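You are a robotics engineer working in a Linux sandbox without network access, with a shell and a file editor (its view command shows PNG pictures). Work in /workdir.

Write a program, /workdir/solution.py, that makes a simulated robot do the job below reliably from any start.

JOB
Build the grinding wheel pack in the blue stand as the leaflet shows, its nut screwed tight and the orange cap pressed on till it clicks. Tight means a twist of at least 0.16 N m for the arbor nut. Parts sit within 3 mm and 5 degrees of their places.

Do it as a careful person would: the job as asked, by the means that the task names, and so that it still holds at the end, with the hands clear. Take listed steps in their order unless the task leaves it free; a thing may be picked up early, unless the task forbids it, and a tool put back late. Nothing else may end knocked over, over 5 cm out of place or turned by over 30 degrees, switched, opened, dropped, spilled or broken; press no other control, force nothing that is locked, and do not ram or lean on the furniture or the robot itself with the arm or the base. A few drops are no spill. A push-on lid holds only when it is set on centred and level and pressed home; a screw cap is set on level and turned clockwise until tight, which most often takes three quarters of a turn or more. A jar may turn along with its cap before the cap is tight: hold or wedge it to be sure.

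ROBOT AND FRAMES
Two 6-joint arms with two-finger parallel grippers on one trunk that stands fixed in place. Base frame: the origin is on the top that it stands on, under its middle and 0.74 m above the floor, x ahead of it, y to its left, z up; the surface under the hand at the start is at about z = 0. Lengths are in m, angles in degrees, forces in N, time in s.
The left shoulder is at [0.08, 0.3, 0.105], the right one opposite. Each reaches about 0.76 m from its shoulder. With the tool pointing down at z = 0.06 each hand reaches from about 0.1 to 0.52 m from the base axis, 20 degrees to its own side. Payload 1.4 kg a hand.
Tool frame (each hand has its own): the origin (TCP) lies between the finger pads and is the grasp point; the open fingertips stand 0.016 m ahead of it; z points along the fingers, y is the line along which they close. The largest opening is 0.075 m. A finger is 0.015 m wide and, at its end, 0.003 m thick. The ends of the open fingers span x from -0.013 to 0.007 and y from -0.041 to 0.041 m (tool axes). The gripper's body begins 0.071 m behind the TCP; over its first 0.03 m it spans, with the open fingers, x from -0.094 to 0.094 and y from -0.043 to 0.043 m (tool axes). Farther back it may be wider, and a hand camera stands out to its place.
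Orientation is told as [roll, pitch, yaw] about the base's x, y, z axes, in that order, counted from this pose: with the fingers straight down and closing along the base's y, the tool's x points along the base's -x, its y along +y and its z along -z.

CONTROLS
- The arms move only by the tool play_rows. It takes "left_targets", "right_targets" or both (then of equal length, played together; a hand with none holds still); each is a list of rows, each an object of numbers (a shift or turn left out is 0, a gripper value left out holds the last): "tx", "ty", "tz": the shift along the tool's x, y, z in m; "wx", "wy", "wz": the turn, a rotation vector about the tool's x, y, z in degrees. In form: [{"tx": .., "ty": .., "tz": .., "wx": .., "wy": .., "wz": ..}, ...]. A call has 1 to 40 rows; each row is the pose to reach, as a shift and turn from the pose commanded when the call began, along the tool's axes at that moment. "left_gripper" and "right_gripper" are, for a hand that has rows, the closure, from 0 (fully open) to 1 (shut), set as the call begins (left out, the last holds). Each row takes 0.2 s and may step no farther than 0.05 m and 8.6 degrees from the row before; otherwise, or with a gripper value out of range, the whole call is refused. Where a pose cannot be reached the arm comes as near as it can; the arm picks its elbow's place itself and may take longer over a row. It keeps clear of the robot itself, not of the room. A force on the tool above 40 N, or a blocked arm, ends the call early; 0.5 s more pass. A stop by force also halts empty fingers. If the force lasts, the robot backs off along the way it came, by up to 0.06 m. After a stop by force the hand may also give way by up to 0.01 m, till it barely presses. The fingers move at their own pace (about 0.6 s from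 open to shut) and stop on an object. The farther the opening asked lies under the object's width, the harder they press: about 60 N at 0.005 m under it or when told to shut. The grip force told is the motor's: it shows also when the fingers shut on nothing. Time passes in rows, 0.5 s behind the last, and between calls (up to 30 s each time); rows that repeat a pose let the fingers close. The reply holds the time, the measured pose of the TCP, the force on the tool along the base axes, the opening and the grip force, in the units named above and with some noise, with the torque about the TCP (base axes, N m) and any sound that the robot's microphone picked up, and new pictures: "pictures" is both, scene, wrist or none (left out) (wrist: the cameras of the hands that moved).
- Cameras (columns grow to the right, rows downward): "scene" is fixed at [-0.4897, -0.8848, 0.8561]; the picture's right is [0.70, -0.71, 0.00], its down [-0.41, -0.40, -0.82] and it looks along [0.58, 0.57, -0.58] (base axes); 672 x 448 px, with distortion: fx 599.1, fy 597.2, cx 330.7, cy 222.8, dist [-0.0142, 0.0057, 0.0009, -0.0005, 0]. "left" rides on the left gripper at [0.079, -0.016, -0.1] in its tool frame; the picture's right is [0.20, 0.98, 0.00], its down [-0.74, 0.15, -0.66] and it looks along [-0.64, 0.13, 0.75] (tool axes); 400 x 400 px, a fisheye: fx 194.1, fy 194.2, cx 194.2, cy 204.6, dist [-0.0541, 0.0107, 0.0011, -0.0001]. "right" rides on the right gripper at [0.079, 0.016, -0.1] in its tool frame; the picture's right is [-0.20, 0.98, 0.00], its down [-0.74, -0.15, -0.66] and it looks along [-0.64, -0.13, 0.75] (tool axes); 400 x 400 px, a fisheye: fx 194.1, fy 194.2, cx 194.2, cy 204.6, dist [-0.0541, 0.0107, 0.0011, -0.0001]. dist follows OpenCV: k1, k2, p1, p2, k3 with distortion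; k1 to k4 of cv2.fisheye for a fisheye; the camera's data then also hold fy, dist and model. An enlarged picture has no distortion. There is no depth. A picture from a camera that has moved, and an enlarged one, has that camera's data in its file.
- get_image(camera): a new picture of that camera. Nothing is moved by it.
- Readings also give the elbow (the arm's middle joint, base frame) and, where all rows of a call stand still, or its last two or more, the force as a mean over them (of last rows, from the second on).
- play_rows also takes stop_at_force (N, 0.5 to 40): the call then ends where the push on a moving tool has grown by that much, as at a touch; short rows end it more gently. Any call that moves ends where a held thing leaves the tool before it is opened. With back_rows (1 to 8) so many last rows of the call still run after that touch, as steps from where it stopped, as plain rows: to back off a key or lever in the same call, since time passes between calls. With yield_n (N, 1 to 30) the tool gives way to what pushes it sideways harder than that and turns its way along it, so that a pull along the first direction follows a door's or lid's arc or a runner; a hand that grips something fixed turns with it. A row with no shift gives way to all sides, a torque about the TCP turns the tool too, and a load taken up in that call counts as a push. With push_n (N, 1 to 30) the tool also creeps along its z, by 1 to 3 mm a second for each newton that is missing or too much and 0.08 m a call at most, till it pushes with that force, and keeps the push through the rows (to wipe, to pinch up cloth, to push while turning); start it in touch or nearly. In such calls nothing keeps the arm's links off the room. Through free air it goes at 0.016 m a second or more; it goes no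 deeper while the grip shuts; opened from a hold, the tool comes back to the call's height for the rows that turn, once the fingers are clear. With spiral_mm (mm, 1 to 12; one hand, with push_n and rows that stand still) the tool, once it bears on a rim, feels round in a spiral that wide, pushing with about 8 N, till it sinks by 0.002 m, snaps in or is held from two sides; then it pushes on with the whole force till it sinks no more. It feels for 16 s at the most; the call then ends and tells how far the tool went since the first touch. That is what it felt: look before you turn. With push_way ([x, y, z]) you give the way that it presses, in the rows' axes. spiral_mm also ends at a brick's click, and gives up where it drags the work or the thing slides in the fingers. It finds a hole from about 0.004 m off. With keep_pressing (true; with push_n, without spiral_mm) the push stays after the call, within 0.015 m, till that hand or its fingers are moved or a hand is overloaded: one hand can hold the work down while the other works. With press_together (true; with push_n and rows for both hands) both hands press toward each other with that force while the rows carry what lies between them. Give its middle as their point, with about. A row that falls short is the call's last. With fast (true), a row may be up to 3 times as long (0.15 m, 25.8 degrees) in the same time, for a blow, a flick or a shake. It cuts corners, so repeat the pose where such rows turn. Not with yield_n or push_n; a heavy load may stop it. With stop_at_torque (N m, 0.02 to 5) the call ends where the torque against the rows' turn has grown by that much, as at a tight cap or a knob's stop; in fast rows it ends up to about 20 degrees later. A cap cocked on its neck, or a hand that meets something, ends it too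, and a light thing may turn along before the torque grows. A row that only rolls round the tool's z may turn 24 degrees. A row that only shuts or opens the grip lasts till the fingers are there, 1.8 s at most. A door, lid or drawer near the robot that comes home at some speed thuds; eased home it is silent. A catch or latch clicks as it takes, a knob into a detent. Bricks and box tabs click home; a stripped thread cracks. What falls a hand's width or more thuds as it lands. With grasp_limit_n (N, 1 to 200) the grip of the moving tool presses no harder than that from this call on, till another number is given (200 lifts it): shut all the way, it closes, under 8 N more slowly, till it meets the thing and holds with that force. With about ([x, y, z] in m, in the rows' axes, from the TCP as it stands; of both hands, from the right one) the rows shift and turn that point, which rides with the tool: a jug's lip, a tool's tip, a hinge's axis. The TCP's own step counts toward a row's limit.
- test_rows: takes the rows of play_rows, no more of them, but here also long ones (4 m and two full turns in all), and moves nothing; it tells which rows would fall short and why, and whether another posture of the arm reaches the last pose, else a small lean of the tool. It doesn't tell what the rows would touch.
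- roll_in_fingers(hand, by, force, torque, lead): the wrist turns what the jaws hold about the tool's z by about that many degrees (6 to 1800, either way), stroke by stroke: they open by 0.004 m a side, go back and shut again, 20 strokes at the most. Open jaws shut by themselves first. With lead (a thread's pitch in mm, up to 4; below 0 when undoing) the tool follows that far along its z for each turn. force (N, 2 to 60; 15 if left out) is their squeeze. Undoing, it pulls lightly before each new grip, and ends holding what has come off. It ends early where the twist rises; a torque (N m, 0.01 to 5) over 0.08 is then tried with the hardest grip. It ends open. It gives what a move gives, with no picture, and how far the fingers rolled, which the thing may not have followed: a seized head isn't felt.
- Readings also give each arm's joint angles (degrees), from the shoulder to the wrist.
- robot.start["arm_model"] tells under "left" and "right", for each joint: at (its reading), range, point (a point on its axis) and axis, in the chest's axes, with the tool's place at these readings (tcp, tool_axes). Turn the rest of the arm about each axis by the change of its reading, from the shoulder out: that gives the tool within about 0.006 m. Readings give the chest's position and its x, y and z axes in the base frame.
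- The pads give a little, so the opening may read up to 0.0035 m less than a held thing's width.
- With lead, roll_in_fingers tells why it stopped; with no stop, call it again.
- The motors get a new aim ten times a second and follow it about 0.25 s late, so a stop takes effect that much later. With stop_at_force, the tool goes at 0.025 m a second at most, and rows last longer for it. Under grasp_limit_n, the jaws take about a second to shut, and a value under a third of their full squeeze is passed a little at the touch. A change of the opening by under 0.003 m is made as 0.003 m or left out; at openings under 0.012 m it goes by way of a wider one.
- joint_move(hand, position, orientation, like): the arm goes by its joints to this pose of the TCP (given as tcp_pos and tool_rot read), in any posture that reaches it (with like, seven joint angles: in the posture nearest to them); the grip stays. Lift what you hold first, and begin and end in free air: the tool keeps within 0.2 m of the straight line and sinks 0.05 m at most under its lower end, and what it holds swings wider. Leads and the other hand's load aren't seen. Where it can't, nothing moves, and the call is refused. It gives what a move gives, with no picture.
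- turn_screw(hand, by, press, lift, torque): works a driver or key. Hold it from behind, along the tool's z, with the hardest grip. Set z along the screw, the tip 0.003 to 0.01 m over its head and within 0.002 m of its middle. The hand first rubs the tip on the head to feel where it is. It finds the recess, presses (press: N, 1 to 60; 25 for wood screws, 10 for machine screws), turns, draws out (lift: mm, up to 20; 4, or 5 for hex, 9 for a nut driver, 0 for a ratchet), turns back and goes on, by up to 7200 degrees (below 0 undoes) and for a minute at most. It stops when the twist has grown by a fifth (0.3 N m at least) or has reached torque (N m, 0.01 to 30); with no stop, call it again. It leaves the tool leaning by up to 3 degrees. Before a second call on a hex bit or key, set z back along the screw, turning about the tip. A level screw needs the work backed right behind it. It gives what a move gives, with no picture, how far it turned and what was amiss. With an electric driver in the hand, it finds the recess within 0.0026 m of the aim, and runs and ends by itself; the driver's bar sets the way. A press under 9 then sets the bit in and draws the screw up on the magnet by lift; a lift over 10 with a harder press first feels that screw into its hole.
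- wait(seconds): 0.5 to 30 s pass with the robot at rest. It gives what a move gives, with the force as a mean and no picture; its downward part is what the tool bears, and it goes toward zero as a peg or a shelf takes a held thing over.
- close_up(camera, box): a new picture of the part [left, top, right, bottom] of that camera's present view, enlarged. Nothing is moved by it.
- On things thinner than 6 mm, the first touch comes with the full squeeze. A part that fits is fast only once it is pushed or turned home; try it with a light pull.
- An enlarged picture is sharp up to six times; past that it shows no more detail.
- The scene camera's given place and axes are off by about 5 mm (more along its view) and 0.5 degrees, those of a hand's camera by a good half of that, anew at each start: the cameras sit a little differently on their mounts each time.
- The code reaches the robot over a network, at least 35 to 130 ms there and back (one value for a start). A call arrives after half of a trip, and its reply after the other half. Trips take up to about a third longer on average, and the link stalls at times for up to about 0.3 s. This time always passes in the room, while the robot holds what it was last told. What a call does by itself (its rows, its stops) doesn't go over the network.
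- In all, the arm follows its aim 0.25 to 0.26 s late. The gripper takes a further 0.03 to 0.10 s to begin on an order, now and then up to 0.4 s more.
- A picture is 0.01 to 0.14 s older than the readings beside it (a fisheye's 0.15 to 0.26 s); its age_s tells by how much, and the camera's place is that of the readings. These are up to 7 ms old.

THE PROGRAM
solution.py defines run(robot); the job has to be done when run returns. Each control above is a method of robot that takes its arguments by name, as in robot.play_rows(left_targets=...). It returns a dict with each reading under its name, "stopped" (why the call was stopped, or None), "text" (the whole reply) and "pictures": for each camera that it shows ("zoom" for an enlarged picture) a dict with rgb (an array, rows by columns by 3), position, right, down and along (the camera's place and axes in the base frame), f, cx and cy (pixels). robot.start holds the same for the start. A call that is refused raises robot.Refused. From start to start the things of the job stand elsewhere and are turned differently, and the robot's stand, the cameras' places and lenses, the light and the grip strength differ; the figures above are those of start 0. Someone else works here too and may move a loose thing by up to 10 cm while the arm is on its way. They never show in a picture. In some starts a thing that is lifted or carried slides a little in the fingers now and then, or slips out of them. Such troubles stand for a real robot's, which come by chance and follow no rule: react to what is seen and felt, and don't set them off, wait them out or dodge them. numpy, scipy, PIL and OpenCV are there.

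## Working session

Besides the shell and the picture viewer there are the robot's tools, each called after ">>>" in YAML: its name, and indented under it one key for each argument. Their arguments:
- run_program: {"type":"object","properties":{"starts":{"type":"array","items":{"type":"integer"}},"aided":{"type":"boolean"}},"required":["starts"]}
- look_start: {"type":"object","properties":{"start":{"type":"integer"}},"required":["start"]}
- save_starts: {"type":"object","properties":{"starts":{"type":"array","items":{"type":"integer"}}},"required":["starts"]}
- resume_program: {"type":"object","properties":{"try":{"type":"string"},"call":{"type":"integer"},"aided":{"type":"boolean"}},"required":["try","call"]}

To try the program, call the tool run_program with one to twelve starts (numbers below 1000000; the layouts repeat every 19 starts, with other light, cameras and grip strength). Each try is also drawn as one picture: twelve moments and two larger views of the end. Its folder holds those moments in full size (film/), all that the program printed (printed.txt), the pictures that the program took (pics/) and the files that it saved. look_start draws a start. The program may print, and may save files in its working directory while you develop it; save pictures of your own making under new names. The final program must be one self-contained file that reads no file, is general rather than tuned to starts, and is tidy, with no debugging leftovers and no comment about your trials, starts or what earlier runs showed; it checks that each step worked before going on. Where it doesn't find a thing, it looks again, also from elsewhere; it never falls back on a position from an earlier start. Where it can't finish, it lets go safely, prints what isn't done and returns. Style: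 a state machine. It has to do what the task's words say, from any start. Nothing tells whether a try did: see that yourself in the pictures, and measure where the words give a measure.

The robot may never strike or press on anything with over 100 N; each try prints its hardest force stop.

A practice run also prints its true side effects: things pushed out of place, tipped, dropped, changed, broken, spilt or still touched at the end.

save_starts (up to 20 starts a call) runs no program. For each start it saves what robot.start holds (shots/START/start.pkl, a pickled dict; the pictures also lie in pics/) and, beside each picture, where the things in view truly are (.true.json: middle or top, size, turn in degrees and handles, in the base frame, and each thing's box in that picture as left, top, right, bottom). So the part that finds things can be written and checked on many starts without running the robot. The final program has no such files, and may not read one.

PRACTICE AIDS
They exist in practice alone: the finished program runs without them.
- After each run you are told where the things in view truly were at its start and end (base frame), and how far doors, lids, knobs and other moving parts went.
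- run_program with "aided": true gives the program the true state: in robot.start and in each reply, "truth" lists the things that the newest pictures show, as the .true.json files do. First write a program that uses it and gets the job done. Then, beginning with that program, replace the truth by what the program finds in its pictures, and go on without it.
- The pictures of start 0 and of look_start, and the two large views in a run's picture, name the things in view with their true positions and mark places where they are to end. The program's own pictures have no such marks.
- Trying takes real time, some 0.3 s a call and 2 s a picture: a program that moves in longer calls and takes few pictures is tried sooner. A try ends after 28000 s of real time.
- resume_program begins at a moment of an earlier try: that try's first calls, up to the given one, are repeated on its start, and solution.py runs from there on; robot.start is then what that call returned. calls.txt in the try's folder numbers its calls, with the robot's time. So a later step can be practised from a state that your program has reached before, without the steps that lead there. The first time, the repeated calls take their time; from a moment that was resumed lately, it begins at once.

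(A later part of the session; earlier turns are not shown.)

```bash
cd /workdir; cat build.sh 2>/dev/null || cat dev/build.sh; wc -l dev/{kin,cam,shapes,things,arm,room,see,job,debug}.py; cat sb.sh; cat dev/kin.py dev/cam.py
```

```text
#!/bin/sh
cd /workdir/dev
cat kin.py cam.py shapes.py things.py arm.py room.py $( [ -f see.py ] && echo see.py ) job.py "$@" > ../solution.py
python -c "compile(open('../solution.py').read(),'solution.py','exec')"
  138 dev/kin.py
   67 dev/cam.py
  186 dev/shapes.py
   66 dev/things.py
  248 dev/arm.py
  161 dev/room.py
  156 dev/see.py
  482 dev/job.py
  108 dev/debug.py
 1612 total
#!/bin/sh
# setbacks with context
for d in runs/$1; do echo "### $d"; grep -v "    move\|   note" $d/log.txt | grep -B${2:-3} "!! SETBACK" | cut -c1-${3:-210}; done
import collections
import contextlib
import enum
import heapq
import itertools

import cv2
import numpy as np
from scipy.optimize import least_squares
from scipy.spatial import ConvexHull
from scipy.spatial.transform import Rotation

UP = np.array([0.0, 0.0, 1.0])
TOOL_DOWN = np.diag([-1.0, 1.0, -1.0])


def unit(v):
    return v / np.linalg.norm(v, axis=-1, keepdims=True)


def level(heading):
    return np.stack([np.cos(heading), np.sin(heading), np.zeros_like(heading)], -1)


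def rot(vector):
    return cv2.Rodrigues(np.asarray(vector, float))[0]


def rotvec(matrix):
    return cv2.Rodrigues(np.ascontiguousarray(matrix))[0].ravel()


def pose(rotation=np.eye(3), position=(0.0, 0.0, 0.0)):
    matrix = np.eye(4)
    matrix[:3, :3], matrix[:3, 3] = rotation, position
    return matrix


def inverse(matrix):
    return pose(matrix[:3, :3].T, -matrix[:3, :3].T @ matrix[:3, 3])


def apply(matrix, points):
    return np.asarray(points) @ matrix[:3, :3].T + matrix[:3, 3]


def nudge(placed, change):
    """The pose shifted and turned about its own origin, along the axes that it is given in."""
    return pose(rot(change[3:]) @ placed[:3, :3], placed[:3, 3] + change[:3])


def difference(placed, base):
    return np.concatenate([placed[:3, 3] - base[:3, 3], rotvec(placed[:3, :3] @ base[:3, :3].T)])


def swing(source, target):
    """The least turn that takes one unit vector to another."""
    across = np.cross(source, target) + [1e-9, 0.0, 0.0]
    return rot(unit(across) * np.arctan2(np.linalg.norm(across), source @ target))


def unspun(placed):
    return pose(swing(UP, placed[:3, 2]), placed[:3, 3])


def tool_axes(heading, lean):
    """Fingers down, leaning by `lean` toward `heading`, closing level and across it (radians)."""
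    return rot(UP * heading) @ rot([0.0, -lean, 0.0]) @ TOOL_DOWN


JOINT_POINTS = np.array([[0, 0, .0641], [.02, 0, .105], [.02, 0, .369], [.265, 0, .429], [.265, 0, .355], [.265, 0, .355]])
JOINT_AXES = np.array([[0, 0, 1], [0, 1, 0], [0, 1, 0], [0, 1, 0], [-1, 0, 0], [0, 0, -1]], float)
JOINT_ZERO = np.radians([0, 0, 90, 90, 90, 0])
JOINT_LOW = np.radians([-148, -53, 2, -88, 2, -118]) - JOINT_ZERO
JOINT_HIGH = np.radians([148, 118, 175, 88, 178, 118]) - JOINT_ZERO
TOOL_AT_ZERO = pose(TOOL_DOWN, [.221, 0, .1887])
BASES = {'left': np.array([.06, .3, 0]), 'right': np.array([.06, -.3, 0])}


def chain(side, q):
    frame, frames = pose(position=BASES[side]), []
    for point, axis, angle in zip(JOINT_POINTS, JOINT_AXES, q):
        turn = rot(axis * angle)
        frame = frame @ pose(turn, point - turn @ point)
        frames.append(frame)
    return frames


def fk(side, q):
    return chain(side, q)[-1] @ TOOL_AT_ZERO


def jacobian(side, q):
    frames = chain(side, q)
    tcp = (frames[-1] @ TOOL_AT_ZERO)[:3, 3]
    axes = np.array([frame[:3, :3] @ axis for frame, axis in zip(frames, JOINT_AXES)])
    points = np.array([apply(frame, point) for frame, point in zip(frames, JOINT_POINTS)])
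    return np.vstack([np.cross(axes, tcp - points).T, axes.T])


def own_weight(q):
    """The torques (N m) that the arm's weight puts on its joints."""
    upper, fore, pitch = np.cumsum(q[1:4])
    hand = 0.8 * np.cos(q[4]) + 1.17
    wrist = -hand * np.sin(pitch)
    elbow = wrist + 5.36 * np.cos(fore) + 1.52 * np.sin(fore)
    return np.array([0.0, elbow + 8.97 * np.sin(upper), elbow, wrist, -0.8 * np.cos(pitch) * np.sin(q[4]), 0.0])


def ik(side, tool):
    wrist = apply(tool, [-.044, 0, -.1663]) - BASES[side]
    q1 = np.arctan2(wrist[1], wrist[0])
    axes = rot(UP * -q1) @ tool[:3, :3]
    z = axes[:, 2]
    pitch = np.arctan2(-z[0], -z[2])
    q5 = -np.arcsin(np.clip(z[1], -1, 1))
    rest = rot([q5, 0, 0]) @ rot([0, -pitch, 0]) @ axes @ TOOL_DOWN
    q6 = -np.arctan2(rest[1, 0], rest[0, 0])
    ahead = np.hypot(wrist[0], wrist[1]) + .074 * np.sin(pitch) - .02
    above = wrist[2] + .074 * np.cos(pitch) - .105
    upper, fore, span = .264, np.hypot(.245, .06), np.hypot(ahead, above)
    if span >= upper + fore or span < .02:
        return None
    q2 = np.arctan2(ahead, above) - np.arccos((upper ** 2 + span ** 2 - fore ** 2) / (2 * upper * span))
    q3 = np.arccos((span ** 2 - upper ** 2 - fore ** 2) / (2 * upper * fore)) - np.arctan2(.245, .06)
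    return np.array([q1, q2, q3, pitch - q2 - q3, q5, q6])


def margin(q):
    return -1.0 if q is None else float(np.min(np.minimum(q - JOINT_LOW, JOINT_HIGH - q)))


def read_pose(reply, side):
    return pose(Rotation.from_euler('xyz', reply[side + '_tool_rot'], degrees=True).as_matrix() @ TOOL_DOWN, reply[side + '_tcp_pos'])


def euler(tool):
    return [float(v) for v in Rotation.from_matrix(tool[:3, :3] @ TOOL_DOWN).as_euler('xyz', degrees=True)]


class View:
    """A picture with its lens; `frame` is the camera's pose in the base frame."""

    def __init__(self, picture):
        self.rgb = np.ascontiguousarray(picture['rgb'], np.uint8)
        self.size = np.array(self.rgb.shape[1::-1])
        self.focal = np.array([picture['f'], picture.get('fy', picture['f'])])
        self.centre = np.array([picture['cx'], picture['cy']])
        self.model, self.dist = picture.get('model'), picture.get('dist')
        left, _, right = np.linalg.svd(np.array([picture['right'], picture['down'], picture['along']]).T)
        self.told = pose(left @ right, picture['position'])
        self.frame = self.told
        self.covers = []
        self.tone = cv2.GaussianBlur(self.rgb.astype(np.float32), (0, 0), 0.9)
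        self.grain = 1.0 + 1.5 * float(np.median(np.linalg.norm(self.tone[2:] - self.tone[:-2], axis=2)))

    def _bend(self, angle):
        return angle * np.polyval([*self.dist[::-1], 1.0], angle ** 2)

    def _distort(self, flat):
        k1, k2, p1, p2, k3 = self.dist
        x, y = flat[..., 0], flat[..., 1]
        r2 = x * x + y * y
        gain = 1 + r2 * (k1 + r2 * (k2 + r2 * k3))
        return np.stack([x * gain + 2 * p1 * x * y + p2 * (r2 + 2 * x * x),
                         y * gain + 2 * p2 * x * y + p1 * (r2 + 2 * y * y)], -1)

    def pixels(self, points):
        """Where points, given in the camera's axes, show."""
        points = np.asarray(points, float)
        if self.model == 'fisheye':
            radius = np.linalg.norm(points[..., :2], axis=-1, keepdims=True) + 1e-12
            flat = points[..., :2] / radius * self._bend(np.arctan2(radius, points[..., 2:]))
        else:
            flat = points[..., :2] / np.maximum(points[..., 2:], 1e-3)
            if self.model == 'radial':
                flat = self._distort(np.clip(flat, -2, 2))
        return flat * self.focal + self.centre

    def rays(self, pixels):
        """Unit lines of sight, in the camera's axes."""
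        seen = (np.asarray(pixels, float) - self.centre) / self.focal
        if self.model == 'fisheye':
            radius = np.linalg.norm(seen, axis=-1, keepdims=True) + 1e-12
            angle = radius.copy()
            for _ in range(6):
                angle += radius - self._bend(angle)
            return np.concatenate([seen / radius * np.sin(angle), np.cos(angle)], -1)
        flat = seen.copy()
        for _ in range(4 if self.model == 'radial' else 0):
            flat += seen - self._distort(flat)
        return unit(np.concatenate([flat, np.ones_like(flat[..., :1])], -1))

    def sample(self, at):
        at = np.asarray(at, np.float32)
        return cv2.remap(self.tone, at[..., 0], at[..., 1], cv2.INTER_LINEAR, borderMode=cv2.BORDER_REPLICATE)

    def zoom_box(self, points):
        """The smallest box whose enlargement shows these points (camera axes)."""
        flat = np.clip(points[:, :2] / np.maximum(points[:, 2:], 1e-3), -1.5, 1.5)
        low, high = flat.min(0), flat.max(0)
        corners = np.array([[x, y, 1.0] for x in (low[0], high[0]) for y in (low[1], high[1])])
        at = self.pixels(corners)
        box = np.array([at[:2, 0].max(), at[::2, 1].max(), at[2:, 0].min(), at[1::2, 1].min()])
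        return [int(v) for v in np.clip(np.round(box), 0, np.tile(self.size, 2))]
```

```bash
cd /workdir/dev; cat shapes.py things.py
```

```text
# ---------------------------------------------------------------- solids, and fitting them to a picture

class Turned:
    """A solid of revolution about z, from its section: (radius, height) in mm, anticlockwise."""

    def __init__(self, section, tint=(0, 0, 0), lift=0.0):
        self.tint = np.array(tint, float)
        self.corner = np.array(section, float) / 1000 + [0.0, lift]
        self.step = np.roll(self.corner, -1, 0) - self.corner
        self.length = np.linalg.norm(self.step, axis=1)
        self.normal = self.step[:, ::-1] * [1, -1] / self.length[:, None]

    def hit(self, eye, rays):
        """How far along each ray from the eye the solid begins."""
        nr, nz = self.normal.T
        rest = (self.normal * self.corner).sum(1) - nz * eye[2]
        rise = rays[:, 2:] * nz
        a = nr ** 2 * (rays[:, :2] ** 2).sum(1, keepdims=True) - rise ** 2 + 1e-18
        b = nr ** 2 * (rays[:, :2] @ eye[:2])[:, None] + rest * rise
        c = nr ** 2 * (eye[:2] @ eye[:2]) - rest ** 2
        root = np.sqrt(np.maximum(b * b - a * c, 0))
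        far = np.stack([(-b - root) / a, (-b + root) / a])
        r = np.hypot(eye[0] + far * rays[:, :1], eye[1] + far * rays[:, 1:2]) - self.corner[:, 0]
        z = eye[2] + far * rays[:, 2:] - self.corner[:, 1]
        along = (r * self.step[:, 0] + z * self.step[:, 1]) / self.length ** 2
        real = (np.abs(r * nr + z * nz) < 1e-6) & (along >= 0) & (along <= 1) & (far > 0)
        return np.where(real, far, np.inf).min((0, 2))

    def edges(self, eye, spacing):
        """Points on the rims and flanks that may show, with their tangents."""
        bearing, distance = np.arctan2(eye[1], eye[0]), np.hypot(*eye[:2]) + 1e-9
        for k, (radius, height) in enumerate(self.corner):
            if radius > 0:
                out = level(np.linspace(0, 2 * np.pi, max(12, int(2 * np.pi * radius / spacing)), endpoint=False))
                sight = np.stack([out @ eye - radius, np.full(len(out), eye[2] - height)], 1)
                out = out[(sight @ self.normal[k - 1] > 0) | (sight @ self.normal[k] > 0)]
                yield out * radius + UP * height, np.cross(UP, out)
            nr, nz = self.normal[k]
            cosine = (nr * radius + nz * (height - eye[2])) / (nr * distance) if abs(nr) > 0.1 else 2
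            count = int(self.length[k] / spacing)
            if abs(cosine) < 1 and 2 * radius + self.step[k, 0] > 0 and count:
                section = self.corner[k] + self.step[k] * (np.arange(count)[:, None] + 0.5) / count
                for sign in (1, -1):
                    plane = np.array([level(bearing + sign * np.arccos(cosine)), UP])
                    yield section @ plane, np.tile(unit(self.step[k] @ plane), (count, 1))


class Hull:
    """A convex solid: all that lies within `rounding` of the hull of its corners (mm)."""

    def __init__(self, corners, tint=(0, 0, 0), rounding=0.0):
        self.tint, self.rounding = np.array(tint, float), rounding / 1000
        self.corners = np.array(corners, float) / 1000
        hull = ConvexHull(self.corners)
        self.planes = hull.equations
        self.seams = [(a, b, self.corners[np.intersect1d(hull.simplices[a], hull.simplices[b])])
                      for a, others in enumerate(hull.neighbors) for b in others
                      if a < b and not np.allclose(self.planes[a], self.planes[b])]

    def hit(self, eye, rays):
        slope = rays @ self.planes[:, :3].T + 1e-12
        far = (0.7 * self.rounding - self.planes @ [*eye, 1.0]) / slope
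        enters, leaves = np.where(slope < 0, far, 0).max(1), np.where(slope > 0, far, np.inf).min(1)
        return np.where(enters < leaves, enters, np.inf)

    def edges(self, eye, spacing):
        faces_eye = self.planes @ [*eye, 1.0] > self.rounding
        for a, b, (start, end) in self.seams:
            if faces_eye[a] != faces_eye[b]:
                out = unit(np.cross(eye - start, end - start))
                out *= np.sign(out @ (start - self.corners.mean(0)))
                count = max(1, int(np.linalg.norm(end - start) / spacing))
                spots = (np.arange(count)[:, None] + 0.5) / count
                yield start + spots * (end - start) + out * self.rounding, np.tile(unit(end - start), (count, 1))


def box_corners(low, high):
    return np.array(list(itertools.product(*zip(low, high))), float)


def depths(solids, placed, rays):
    """For each solid, placed in the camera's frame, how far along each ray it begins."""
    eye = inverse(placed)[:3, 3]
    return np.array([solid.hit(eye, rays @ placed[:3, :3]) for solid in solids])


def nearest_solid(solids, placed, rays):
    far = depths(solids, placed, rays)
    return np.where(np.isfinite(far.min(0)), far.argmin(0), -1)


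def contour(view, solids, placed, pixel_spacing=4.0):
    """The edge points that show: model points, pixels, normals, the change of tint across, and which are borders."""
    sight = view.rays(view.size / 2 + np.array([[0, 0], [1, 0], [0, 1]]))
    pixel = np.linalg.norm(placed[:3, 3]) * np.linalg.norm(sight[1:] - sight[0], axis=1).mean()
    pieces = [piece for solid in solids for piece in solid.edges(inverse(placed)[:3, 3], pixel_spacing * pixel)]
    points, tangents = (np.concatenate(column) for column in zip(*pieces))
    seen = apply(placed, points)
    at = view.pixels(seen)
    shows = np.all((at > 3) & (at < view.size - 4), 1)
    for cover, where in [(solids, placed), *view.covers]:
        shows[shows] = depths(cover, where, unit(seen[shows])).min(0) > np.linalg.norm(seen[shows], axis=1) - 0.0003
    points, at = points[shows], at[shows]
    way = view.pixels(apply(placed, points + 1e-4 * tangents[shows])) - at
    normal = unit(way[:, ::-1] * [-1, 1] + 1e-12)
    aside = max(1.0, 0.0012 / pixel) * normal
    before, after = (nearest_solid(solids, placed, view.rays(at + side * aside)) for side in (-1, 1))
    tints = np.array([solid.tint for solid in solids] + [np.zeros(3)])
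    change = tints[before] - tints[after]
    return points, at, normal, change, change.any(1) | ((before < 0) != (after < 0))


def chroma(colours):
    return (colours - colours.mean(-1, keepdims=True)) / (colours.mean(-1, keepdims=True) + 10)


def edge_candidates(view, at, normal, tint, reach):
    """Along each normal: where the picture has edges, and how well each suits the expected change of tint."""
    offsets = np.arange(-reach, reach + 1)
    line = at[:, None] + offsets[:, None] * normal[:, None]
    colours = sum(view.sample(line + side * normal[:, None, ::-1] * [1, -1]) for side in (-1.5, 0, 1.5)) / 3
    fall = colours[:, :-2] - colours[:, 2:]
    slope = np.linalg.norm(fall, axis=2)
    tinted = tint.any(1)
    slope[tinted] = 0.1 * slope[tinted] + np.maximum((fall[tinted] * unit(tint[tinted])[:, None]).sum(2), 0)
    left, mid, right = slope[:, :-2], slope[:, 1:-1], slope[:, 2:]
    where = offsets[2:-2] + np.clip((right - left) / (2 * np.maximum(2 * mid - left - right, 1e-6)), -0.5, 0.5)
    contrast = mid / (colours[:, 2:-2].mean(2) + 20)
    hued = np.ptp(tint, axis=1) > 0
    hue = (chroma(colours[hued]) * unit(tint[hued])[:, None]).sum(2)
    contrast[hued] = 0.3 * contrast[hued] + np.maximum(hue[:, :-4] - hue[:, 4:], 0)
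    strength = ((mid > left) & (mid >= right)) * mid ** 2 / (mid ** 2 + view.grain ** 2)
    return where, strength * contrast / (contrast.max(1, keepdims=True) + 1e-9)


Fit = collections.namedtuple('Fit', 'placed information match')


def fit_edges(view, solids, prior, spread, widths, start=None):
    """Pull the solids' edges onto the picture's, from coarse to fine. Poses are in the camera's frame."""
    placed, firmness = prior if start is None else start, np.linalg.inv(spread)
    is_round = all(isinstance(solid, Turned) for solid in solids)
    for width in widths:
        found = contour(view, solids, placed, 3.0 if width < 3 else 5.0)
        if width > 3:
            found = [column[found[-1]] for column in found]
        points, at, normal, tint, border = found
        if border.sum() < 12:
            return Fit(placed, firmness, 0.0)
        where, strength = edge_candidates(view, at, normal, tint, int(2.5 * width + 4))
        for _ in range(4):
            seen = apply(placed, points)
            now = view.pixels(seen)
            shift = np.stack([((view.pixels(seen + step) - now) * normal).sum(1) for step in 1e-5 * np.eye(3)], 1) / 1e-5
            slopes = np.hstack([shift, np.cross(seen - placed[:3, 3], shift)])
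            gap = where - ((now - at) * normal).sum(1, keepdims=True)
            pull = strength * np.exp(-gap ** 2 / (2 * width ** 2))
            miss = (pull ** 2 * gap).sum(1) / ((pull ** 2).sum(1) + 1e-12)
            trust = pull.max(1) / (pull.max(1) + 0.2)
            weight = trust * np.where(border, 1.0, 0.5) / (2 * width) ** 2
            information = slopes.T @ (slopes * weight[:, None])
            pulled = slopes.T @ (weight * miss) - firmness @ difference(placed, prior)
            spin = np.concatenate([np.zeros(3), placed[:3, 2]]) * (1e4 if is_round else 0.0)
            placed = nudge(placed, np.linalg.solve(information + firmness + np.outer(spin, spin), pulled))
    return Fit(placed, information, float(pull.max(1)[border].mean()))


def slide_over(view, solids, placed, span):
    """Slide the solids' borders over the picture, up to `span` metres: the best contrast met, and the pose there."""
    _, at, normal, tint, border = contour(view, solids, placed, 9.0)
    if border.sum() < 8:
        return 0.0, placed
    at, normal, tint = at[border], normal[border], tint[border]
    stride = max(2.0, np.ptp(at, axis=0).mean() / 30)
    count = int(min(span / np.linalg.norm(placed[:3, 3]) * view.focal[0] / stride, 20)) + 1
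    shifts = stride * np.array(list(itertools.product(range(-count, count + 1), repeat=2)))
    before, after = (view.sample(shifts[:, None] + at + side * stride * normal) for side in (-1, 1))
    fall = (before - after) / ((before + after).mean(2, keepdims=True) / 2 + 20)
    hued = np.ptp(tint, axis=1) > 0
    fall[:, hued] = (chroma(before) - chroma(after))[:, hued]
    contrast = np.where(tint.any(1), (fall * unit(tint + 1e-9)).sum(2), 0.5 * np.linalg.norm(fall, axis=2))
    scores = (contrast / (np.abs(contrast) + 0.25)).mean(1)
    sight = view.rays(view.pixels(placed[:3, 3]) + shifts[scores.argmax()])
    return float(scores.max()), pose(swing(unit(placed[:3, 3]), sight)) @ placed


# ---------------------------------------------------------------- the things of the job

def ring(inner, outer, low, high):
    return [(inner, low), (outer, low), (outer, high), (inner, high)]


class Part:
    """A piece of the pack. Its origin is the middle of its underside; measures are given in mm.

    `seat` is its height in the finished pack, `pinch` how high up its side the fingertips hold it.
    """

    def __init__(self, name, radius, height, seat, pinch, hue, *sections, weight=0.3, lean=30):
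        self.name, self.hue, self.sections, self.weight, self.lean = name, hue, sections, weight, lean
        self.radius, self.height, self.seat, self.pinch = np.array([radius, height, seat, pinch]) / 1000
        self.solids = self.lifted(0.0)

    def lifted(self, lift):
        return [Turned(*section, lift=lift) for section in self.sections]

    def outline(self, spare):
        rim = level(np.arange(8) * np.pi / 4) * (self.radius + spare)
        return np.concatenate([rim - UP * spare / 2, rim + UP * (self.height + spare / 2)])


RED, BLUE, YELLOW, GOLD = (2, -1, -1), (-1, -1, 2), (1, 1, -2), (1, 0.3, -1.3)
GREEN, PURPLE, ORANGE, SLATE, DARK = (-1.5, 2, -0.5), (1, -2, 1), (1, 0, -1), (0, -1, 1), (-1, -1, -1)
WHITE = (1, 1, 1)
ARBOR = Part('arbor', 20, 156, 25, 95, None,
             ([(0, 0), (13, 0), (14.8, 2), (14.8, 20), (20, 20), (20, 39.7), (9.9, 39.7), (9.9, 130.5),
               (7.9, 133), (7.9, 154), (6, 156), (0, 156)],), weight=4.7)
NUT = Part('arbor nut', 20, 12, 159, 3, None, (ring(8.3, 19.8, 0.5, 11.7), DARK), lean=24)
CAP = Part('orange cap', 13, 15, 173.5, 4, 26, ([(0, 0), (13, 0), (13, 13.2), (11.2, 15), (0, 15)], ORANGE), lean=10)
PACK = [
    ARBOR,
    Part('first red spacer', 16, 10, 65, 2, 2, (ring(10.1, 16, 0.5, 9.5), RED), lean=38),
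    Part('gold flat wheel', 29, 10, 75, 2, 41, (ring(20.1, 29, 0.3, 9.7), GOLD), (ring(10.3, 20.1, 0.3, 9.7),), lean=36),
    Part('blue spacer', 16, 15, 85, 4, 228, (ring(10.1, 16, 0.5, 14.5), BLUE)),
    Part('green bevel wheel', 28, 12, 100, 1, 130,
         ([(20.1, 0), (28, 0), (28, 5.8), (22.5, 12), (20.1, 12)], GREEN), (ring(10.4, 20.1, 0, 12),)),
    Part('second red spacer', 16, 10, 112, 2, 2, (ring(10.1, 16, 0.5, 9.5), RED)),
    Part('purple cup wheel', 29, 17, 122, 7, 282,
         ([(22.4, 6), (24.8, 6), (29, 14.1), (29, 17), (22.2, 17)], PURPLE), (ring(10.5, 22.4, 0, 6),)),
    Part('yellow spacer', 16, 22, 128, 13, 53, (ring(10.1, 16, 0.5, 21.5), YELLOW)),
    Part('brass washer', 19, 8, 150, 1.5, 40, (ring(10.4, 18.8, 0.3, 7.7), GOLD)),
    NUT,
    CAP,
]
STAND = [Hull(box_corners([-67, -67, 6.5], [67, 67, 17]), SLATE, 3),
         Turned([(0, 20), (30, 20), (30, 44.8), (15.1, 44.8), (15.1, 24), (0, 24)], SLATE)]
PACK_COVER = [Turned(ring(0, 36, 45, 190))]
STAND_CORNERS = box_corners([-0.085, -0.085, 0], [0.085, 0.085, 0.03])
SOCKET_TOP, ARBOR_TIP, SHAFT_RADIUS, BOARD_TOP = 0.045, 0.181, 0.01, 0.008
BOARD = [Hull(box_corners([-86.5, -129, 1], [86.5, 129, 7]), WHITE, 1)]
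LEAFLET = [Hull([(x + z / 2, y, z) for x, y, z in box_corners([0, -210, 0], [3, 210, 265])], WHITE)]
STAND_HUE, DUSTER_HUE = 216, 46
PEGS = np.array([[x, y, 0.008] for x in (-0.043, 0.043) for y in (-0.085, 0.0, 0.085)])
FINGER = (np.array([(7, 0, 16), (7, 2.7, 16), (7, 7.7, -12), (7, 0, -12), (-4, 0, 16), (-15, 0, 4), (-26.3, 0, -12)]),
          np.array([(7, 7.7, -12), (7, 0, -12), (-26.3, 0, -12), (7, 26, -55), (7, 0, -55), (-56, 0, -55)]))
PALM = [Hull(box_corners([-100, -55, -200], [8, 55, -60]))]


def fingers(gap, rounding=0.0):
    return [Hull((piece + [0, 500 * gap, 0]) * [1, side, 1], DARK, rounding) for side in (1, -1) for piece in FINGER]
```

```bash
cd /workdir/dev; cat arm.py room.py
```

```text
# ---------------------------------------------------------------- one arm

class Setback(Exception):
    """A step did not go as it should."""


class NoWay(Setback):
    """A move was not made, or not all of it, for want of reach or room."""


class Lost(Setback):
    """A part is not where it was believed to be."""


FULL_GAP = 0.075
STIFFNESS = np.array([80.0, 80.0, 80.0, 10.0, 10.0, 10.0])
DRAG = np.radians([[-0.55, -0.5, -1.35, -1.3, -1.15, -0.85], [0.55, 0.65, 1.0, 1.3, 1.15, 0.85]])
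DRAG_GROWTH = np.array([0.0, 0.11, 0.0, 0.0, 0.0, 0.0])
# An arm's errors: the joints' offsets, their give under weight, their backlash, and the camera's seat.
ERROR_MEAN = np.concatenate([np.zeros(6), np.radians([0, .04, .14, 0, .15, 0, .15, .07, .05, .07, .11, .11]), np.zeros(6)])
ERROR_SPREAD = np.concatenate([np.radians([1.5, .8, .8, 2, 2, 3.5, .001, .03, .05, .1, .15, .001] + [.05] * 6),
                               [.004] * 3, [.006] * 3])


def bend(errors, q):
    return errors[:6] + errors[6:12] * own_weight(q)


def true_joints(errors, reading, command):
    return reading + bend(errors, reading) + errors[12:18] * np.clip((reading - command) / DRAG[1], -1, 1)


class Arm:
    """Moves one arm by its true joint angles, leading each joint by as much as its friction holds it back."""

    def __init__(self, robot, side):
        self.robot, self.side = robot, side
        self.lens = View(robot.start['pictures'][side])
        self.told_mount = inverse(read_pose(robot.start, side)) @ self.lens.told
        self.errors, self.drag = ERROR_MEAN.copy(), DRAG.copy()
        self.part = self.hold = None
        self._read(robot.start)
        self.command = self.reading

    def _read(self, reply):
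        self.reply = reply
        self.reading = ik(self.side, read_pose(reply, self.side))
        self.gap = reply[self.side + '_finger_gap']

    @property
    def q(self):
        return true_joints(self.errors, self.reading, self.command)

    @property
    def tool(self):
        return fk(self.side, self.q)

    @property
    def load(self):
        return self.tool @ self.hold

    @property
    def mount(self):
        return nudge(self.told_mount, self.errors[18:])

    @property
    def lead(self):
        return self.command + bend(self.errors, self.reading) - self.q - self.strain(self.q)

    def strain(self, q, push=np.zeros(3)):
        """How far the command has to lead to bear the held part and to push it with this force."""
        weight, lever = (self.part.weight, fk(self.side, q)[:3, :3] @ self.hold[:3, 3]) if self.part else (0.0, np.zeros(3))
        force = push + UP * weight
        return np.concatenate([force, np.cross(lever, force)]) @ jacobian(self.side, q) / STIFFNESS

    def bearing(self, point):
        return float(np.arctan2(*(point - BASES[self.side])[1::-1]))

    def carrying(self, target, turn=0.0):
        return carrying(self.side, self.hold, target, turn)

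    def anchor(self):
        """Command the pose that the arm is in, so that the command is known again."""
        tool, self.command = fk(self.side, self.reading), self.reading
        self._read(self.robot.joint_move(hand=self.side, position=tool[:3, 3].tolist(), orientation=euler(tool),
                                         like=self.reply[self.side + '_joint angles']))

    def _rows(self, commands):
        moves = [inverse(fk(self.side, self.command)) @ fk(self.side, q) for q in commands]
        return {self.side + '_targets': [
            dict(zip(('tx', 'ty', 'tz', 'wx', 'wy', 'wz'), [*move[:3, 3].tolist(), *np.degrees(rotvec(move[:3, :3])).tolist()]))
            for move in moves]}

    def can_follow(self, path):
        """Whether the robot would let the arm go this way, and settle at its end from any side."""
        leads = [DRAG[1] * [a, b, c, c, a, a] for a, b, c in itertools.product((1, -1), repeat=3)]
        path = [*path[::-1][::len(path) // 25 + 1][::-1], *(path[-1] + leads)]
        return 'short' not in self.robot.test_rows(**self._rows([q - bend(self.errors, q) for q in path]))['text']

    def play(self, commands, gap=None, **options):
        steps = []
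        for before, after in zip([self.command, *commands], commands):
            steps += joint_line(self.side, before, after, 0.04, np.radians(7))
        if gap is not None:
            options[self.side + '_gripper'] = float(np.clip(1 - gap / FULL_GAP, 0, 1))
        for first in range(0, len(steps), 40):
            reply = self.robot.play_rows(**self._rows(steps[first:first + 40]), **options)
            self._read(reply)
            self.command = steps[first:first + 40][-1]
            if reply['stopped'] or 'out of reach' in reply['text']:
                self.anchor()
                raise Setback(reply['stopped']) if reply['stopped'] else NoWay('a pose was out of reach')

    def follow(self, path, gap=None, rest=1, free=True, insist=False, push=np.zeros(3), **options):
        """Go through these joint angles, a row each. A move through free air also teaches the joints' drag."""
        start, lead, commands = self.q, self.lead, []
        held_back = lead * insist
        before_last = [start, *path][-2]
        path = [*path[:-1], *(before_last + share * (path[-1] - before_last) for share in (0.6, 0.9, 1.0))]
        for before, q in zip([start, *path], path):
            drag = self.drag * (1 + DRAG_GROWTH * np.abs(own_weight(q)))
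            lead = np.clip(lead + 10 * (q - before), np.minimum(drag[0], held_back), np.maximum(drag[1], held_back))
            commands.append(q + lead - bend(self.errors, q) + self.strain(q, push))
        self.play(commands + commands[-1:] * rest, gap, **options)
        if free:
            sliding = lead / drag >= 1
            self.drag = DRAG * np.clip(self.drag / DRAG * (1 + 0.5 * sliding * (self.lead / drag - 1)), 0.5, 1.6)

    def glide(self, tool, step=0.008, **options):
        self.follow(straight(self.side, self.tool, tool, step), **options)

    def settle(self, tool, across, upright, **options):
        for _ in range(6):
            miss = difference(tool, self.tool)
            if np.hypot(*miss[:2]) < across and abs(miss[2]) < upright and np.linalg.norm(miss[3:]) < 0.015:
                break
            self.glide(tool, insist=True, **options)

    def grip(self, gap, force=200):
        self.play([self.command] * 5, gap, grasp_limit_n=force)

    def _view(self, picture):
        view = View(picture)
        view.frame = self.tool @ self.mount
        view.covers = [(fingers(self.gap, 1.0) + PALM, inverse(self.mount))]
        return view

    def picture(self):
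        return self._view(self.robot.get_image(camera=self.side)['pictures'][self.side])

    def zoom(self, points):
        """An enlarged picture of these points of the room."""
        box = self.lens.zoom_box(apply(inverse(self.tool @ self.mount), points))
        return self._view(self.robot.close_up(camera=self.side, box=box)['pictures']['zoom'])


def carrying(side, hold, target, turn):
    """The tool's pose that puts a held part at `target`, the hand turned by `turn` from straight outward."""
    axis, bearing = hold[:3, 2], np.arctan2(*(target[:3, 3] - BASES[side])[1::-1])
    axes = tool_axes(bearing + turn, np.arctan2(-axis[0], -axis[2]))
    axes = swing(axes @ axis, target[:3, 2]) @ axes
    return pose(axes, target[:3, 3] - axes @ hold[:3, 3])


def joint_line(side, start, end, shift, turn):
    halves = np.array([difference(fk(side, (start + end) / 2), fk(side, q)) for q in (start, end)])
    count = 2 * max(np.linalg.norm(halves[:, :3], axis=1).max() / shift, np.linalg.norm(halves[:, 3:], axis=1).max() / turn)
    return list(np.linspace(start, end, int(count) + 2)[1:])


def reach(side, tool):
    q = ik(side, tool)
    if margin(q) < 0.02:
        raise NoWay('a pose is out of reach')
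    return q


def straight(side, start, end, step):
    change = difference(end, start)
    count = int(max(np.linalg.norm(change[:3]) / step, np.linalg.norm(change[3:]) / 0.07)) + 1
    return [reach(side, nudge(start, change * k / count)) for k in range(1, count + 1)]


def spread(shift, turn):
    return np.diag(np.concatenate([np.broadcast_to(shift, 3), np.broadcast_to(turn, 3)]) ** 2)


def locate(view, solids, guess, doubt, widths=(10, 6, 3, 1.5, 1)):
    """Fit solids whose pose in the room is about `guess`; `doubt` is its covariance along the room's axes."""
    axes, into_view = np.kron(np.eye(2), view.frame[:3, :3]), inverse(view.frame)
    tilts = [np.zeros(3), *(0.38 * level(np.arange(8) * np.pi / 4) if doubt[3, 3] > 0.04 else [])]
    starts = [slide_over(view, solids, into_view @ guess @ pose(rot(tilt)), 3 * np.sqrt(doubt[0, 0])) for tilt in tilts]
    starts[1:] = sorted(starts[1:], key=lambda start: -start[0])[:2]
    fit = max((fit_edges(view, solids, into_view @ guess, axes.T @ doubt @ axes, widths, start) for _, start in starts),
              key=lambda fit: fit.match)
    return Fit(view.frame @ fit.placed, axes @ fit.information @ axes.T, fit.match)


class Calibration:
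    """Finds the arms' errors and the stand's place from what the hand cameras see of the stand and the fingers."""

    def __init__(self, arms):
        self.arms, self.stand, self.sightings = arms, None, []

    def _note(self, arm, view, fit, floor, of_stand):
        axes = np.kron(np.eye(2), view.frame[:3, :3])
        doubt = np.linalg.inv(axes.T @ fit.information @ axes + np.eye(6)) * 9 + floor
        self.sightings.append((arm, arm.reading, arm.command, inverse(view.frame) @ fit.placed,
                               np.linalg.inv(np.linalg.cholesky(doubt)), of_stand))
        self._solve()

    def see_fingers(self, arm):
        view = arm.zoom(apply(arm.tool, box_corners([-0.004, -0.046, 0.0], [0.012, 0.046, 0.022])))
        view.covers = []
        fit = locate(view, fingers(arm.gap), arm.tool, spread(0.004, 0.002))
        if fit.match > 0.5:
            self._note(arm, view, fit, spread(0.0002, 0.02), False)
        return fit.match > 0.5

    def see_stand(self, arm, guess):
        view = arm.zoom(apply(guess, STAND_CORNERS))
        fit = locate(view, STAND, guess, spread(0.02, 0.08), (20, 12, 6, 3, 1.5, 1))
        if fit.match > 0.55:
            self.stand = guess if self.stand is None else self.stand
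            self._note(arm, view, fit, spread(0.0007, 0.002), True)
        return fit.match > 0.55

    def _solve(self):
        def unpack(x):
            errors = {arm: ERROR_MEAN + ERROR_SPREAD * share for arm, share in zip(self.arms, np.split(x[3:], 2))}
            return errors, nudge(self.stand, 0.1 * np.array([x[0], x[1], 0, 0, 0, x[2]]))

        def misfit(x):
            errors, stand = unpack(x)
            rows = [x]
            for arm, reading, command, seen, weight, of_stand in self.sightings:
                expected = inverse(nudge(arm.told_mount, errors[arm][18:]))
                if of_stand:
                    expected = expected @ inverse(fk(arm.side, true_joints(errors[arm], reading, command))) @ stand
                rows.append(weight @ difference(seen, expected))
            return np.concatenate(rows)

        first = np.concatenate([np.zeros(3)] + [(arm.errors - ERROR_MEAN) / ERROR_SPREAD for arm in self.arms])
        errors, self.stand = unpack(least_squares(misfit, first, loss='soft_l1', f_scale=2.5, max_nfev=6).x)
        for arm in self.arms:
            arm.errors = errors[arm]


# ---------------------------------------------------------------- keeping clear of things

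Block = collections.namedtuple('Block', 'placed half is_round')


def cuboid(placed, low, high):
    low, high = np.array(low), np.array(high)
    return Block(placed @ pose(position=(low + high) / 2), (high - low) / 2, False)


def column(placed, radius, low, high):
    return cuboid(placed, [-radius, -radius, low], [radius, radius, high])._replace(is_round=True)


def gap_to(block, point):
    return float(np.linalg.norm(np.maximum(np.abs(apply(inverse(block.placed), point)) - block.half, 0)))


def top(block):
    return block.placed[2, 3] + np.abs(block.placed[2, :3]) @ block.half


def raised(placed, height):
    return pose(position=UP * height) @ placed


def ball_row(start, end, radius, count):
    return np.column_stack([np.linspace(start, end, count), np.full(count, radius)])


def hand_balls(side, gap):
    """Balls (x, y, z, radius) that cover the hand, the more loosely the farther they are from the fingertips."""
    balls = [ball_row([85, 20 if side == 'right' else -20, -112], [10, 0, -120], 21, 4),
             ball_row([-44, 0, -125], [-44, 0, -170], 44, 2)]
    balls += [ball_row([-84, y, z], [0, y, z], 14, 5) for y in (-33, -11, 11, 33) for z in (-83, -100)]
    for z, thick, radius in ((16, 3, 0), (12, 3.5, 0.5), (6, 4.5, 1.5), (-2, 6, 3), (-12, 8, 4), (-25, 13, 5), (-40, 19, 5), (-58, 26, 5)):
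        for y in np.outer([1, -1], 500 * gap + np.array([radius, thick])).ravel():
            balls.append(ball_row([7, y, z], [z - 20, y, z], radius, min(6, 2 + (16 - z) // 4)))
    return np.concatenate(balls) / 1000


def load_balls(part, hold):
    if part is ARBOR:
        balls = ball_row(UP * 0.018, UP * 0.14, 0.02, 7)
    else:
        rim = level(np.arange(8) * np.pi / 4) * (part.radius - part.height / 3) + UP * part.height / 2
        balls = np.column_stack([rim, np.full(8, part.height / 2)])
    return move_balls(hold, balls)


def move_balls(placed, balls):
    return np.column_stack([apply(placed, balls[:, :3]), balls[:, 3]])


LINK_BALLS = [ball_row([0.02, 0, 0.25], [0.02, 0, 0.369], 0.05, 3), ball_row([0.06, 0, 0.42], [0.265, 0, 0.429], 0.047, 6),
              ball_row([0.31, 0, 0.36], [0.34, 0, 0.355], 0.042, 2)]
SURROUNDINGS = [cuboid(np.eye(4), [-1, -2, -1], [2, 2, 0]), column(np.eye(4), 0.048, 0, 0.1),
                column(pose(rot([0, -0.31, 0]), UP * 0.08), 0.028, 0, 0.7)]
SURROUNDINGS += [column(pose(position=base), 0.048, 0, 0.12) for base in BASES.values()]


class Space:
    """The free space of one arm among these blocks."""

    def __init__(self, side, blocks, hand):
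        self.side, self.hand = side, hand
        self.into = np.array([inverse(block.placed)[:3] for block in blocks])
        self.half = np.array([block.half for block in blocks])[:, :, None]
        self.is_round = np.array([block.is_round for block in blocks])

    def clearance(self, q):
        if margin(q) < 0.05:
            return -1.0
        frames = chain(self.side, q)
        hand = move_balls(frames[-1] @ TOOL_AT_ZERO, self.hand)
        shoulder, elbow = apply(frames[1], JOINT_POINTS[1:3])
        upper, away = elbow - shoulder, hand[:, :3] - shoulder
        away -= np.outer(np.clip(away @ upper / (upper @ upper), 0, 1), upper)
        off_own_arm = (np.linalg.norm(away, axis=1) - hand[:, 3]).min() - 0.05
        return min(off_own_arm, self.distance(np.concatenate([hand, *map(move_balls, frames[1:], LINK_BALLS)])))

    def distance(self, balls):
        local = np.abs(self.into[:, :, :3] @ balls[:, :3].T + self.into[:, :, 3:])
        local[self.is_round, 0] = np.hypot(local[self.is_round, 0], local[self.is_round, 1])
        local[self.is_round, 1] = 0.0
        beyond = local - self.half
        outside = np.maximum(beyond, 0)
        distance = np.sqrt((outside * outside).sum(1)) + np.minimum(beyond.max(1), 0)
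        return float((distance.min(0) - balls[:, 3]).min())

    def room_at(self, tool):
        return self.clearance(ik(self.side, tool))

    def _stopovers(self, q):
        tool = fk(self.side, q)
        poses = [raised(tool, lift) for lift in (0.03, 0.08, 0.14)]
        poses.append(pose(tool_axes(q[0], 0.55), [*tool[:2, 3], 0.23]))
        poses += [pose(tool_axes(q[0], 0.5), BASES[self.side] + level(q[0]) * out + UP * height)
                  for out, height in ((0.22, 0.14), (0.25, 0.25), (0.35, 0.26))]
        scattered = [near for near in np.random.default_rng(0).normal(q, 0.3, (100, 6)) if 0.08 < fk(self.side, near)[2, 3] < 0.3]
        return [way for way in [*(ik(self.side, tool) for tool in poses), *scattered] if self.clearance(way) > 0.012]

    def route(self, start, goal):
        """Joint angles that lead from start to goal, by the shortest free way over some stopovers."""
        ends = [(fk(self.side, q)[:3, 3], self.clearance(q) - 0.002) for q in (start, goal)]

        def is_free(first, last):
            for q in joint_line(self.side, first, last, 0.012, 0.1):
                tcp = fk(self.side, q)[:3, 3]
                if self.clearance(q) < min(0.02, *(room + 0.1 * np.linalg.norm(tcp - end) for end, room in ends)):
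                    return False
            return True

        if is_free(start, goal):
            return joint_line(self.side, start, goal, 0.03, 0.09)
        nodes = np.array([start, goal, *(way for q in (start, goal, (start + goal) / 2) for way in self._stopovers(q))])
        lengths = np.linalg.norm((nodes[:, None] - nodes) * [1, 1, 1, 0.5, 0.3, 0.2], axis=2) + 0.1
        queue, reached = [(0.0, 0.0, [0])], set()
        while queue:
            _, gone, way = heapq.heappop(queue)
            if way[-1] in reached or len(way) > 1 and not is_free(*nodes[way[-2:]]):
                continue
            if way[-1] == 1:
                return [q for a, b in zip(way, way[1:]) for q in joint_line(self.side, nodes[a], nodes[b], 0.03, 0.09)]
            reached.add(way[-1])
            for node, length in enumerate(gone + lengths[way[-1]]):
                heapq.heappush(queue, (length + lengths[node, 1], length, way + [node]))
        raise NoWay('there is no free way')


def grasp_pose(part, heading, lean, lift=0.0):
    """The tool's pose in the frame of a part that it holds with the fingers' lowest corner just short of the axis."""
    axes = tool_axes(heading, lean)
    corner = axes @ [0.007, 0.0, 0.016]
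    return pose(axes, UP * (part.pinch + lift) - level(heading) * np.interp(lean, [0, 0.7], [0.005, 0.001]) - corner)


def board_blocks(placed, holders):
    blocks = [cuboid(placed, [-0.0875, -0.13, -0.01], [0.0875, 0.13, 0.008])]
    blocks += [column(placed @ pose(position=peg), 0.01, -0.01, 0.005) for peg in PEGS]
    return blocks + [cuboid(pose(placed[:3, :3], holder[:3, 3] * [1, 1, 0]), [-0.03, -0.03, 0], [0.03, 0.03, 0.029]) for holder in holders]


def leaflet_blocks(placed):
    """`placed` is the middle of the leaflet's front foot."""
    return [cuboid(placed, [0, -0.21, -0.01], [0.19, 0.21, 0.015]), cuboid(unspun(placed), [0.26, -2, -1], [1, 2, 1]),
            cuboid(placed @ pose(rot([0, np.arctan(0.5), 0])), [0, -0.21, 0], [0.03, 0.21, 0.3])]


def part_blocks(part, placed):
    if part is ARBOR:
        return [column(placed, part.radius, 0, 0.04), column(placed, SHAFT_RADIUS, 0, part.height)]
    return [column(placed, part.radius, 0, part.height)]


def stand_blocks(placed, mounted):
    blocks = [cuboid(placed, [-0.07, -0.07, 0], [0.07, 0.07, 0.02]), column(placed, 0.03, 0, SOCKET_TOP)]
    blocks += [cuboid(unspun(placed), [-1, side - 0.4, -1], [1, side + 0.4, 1]) for side in (-1, 1)]
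    return blocks + [block for part in mounted for block in part_blocks(part, raised(placed, part.seat))]
```

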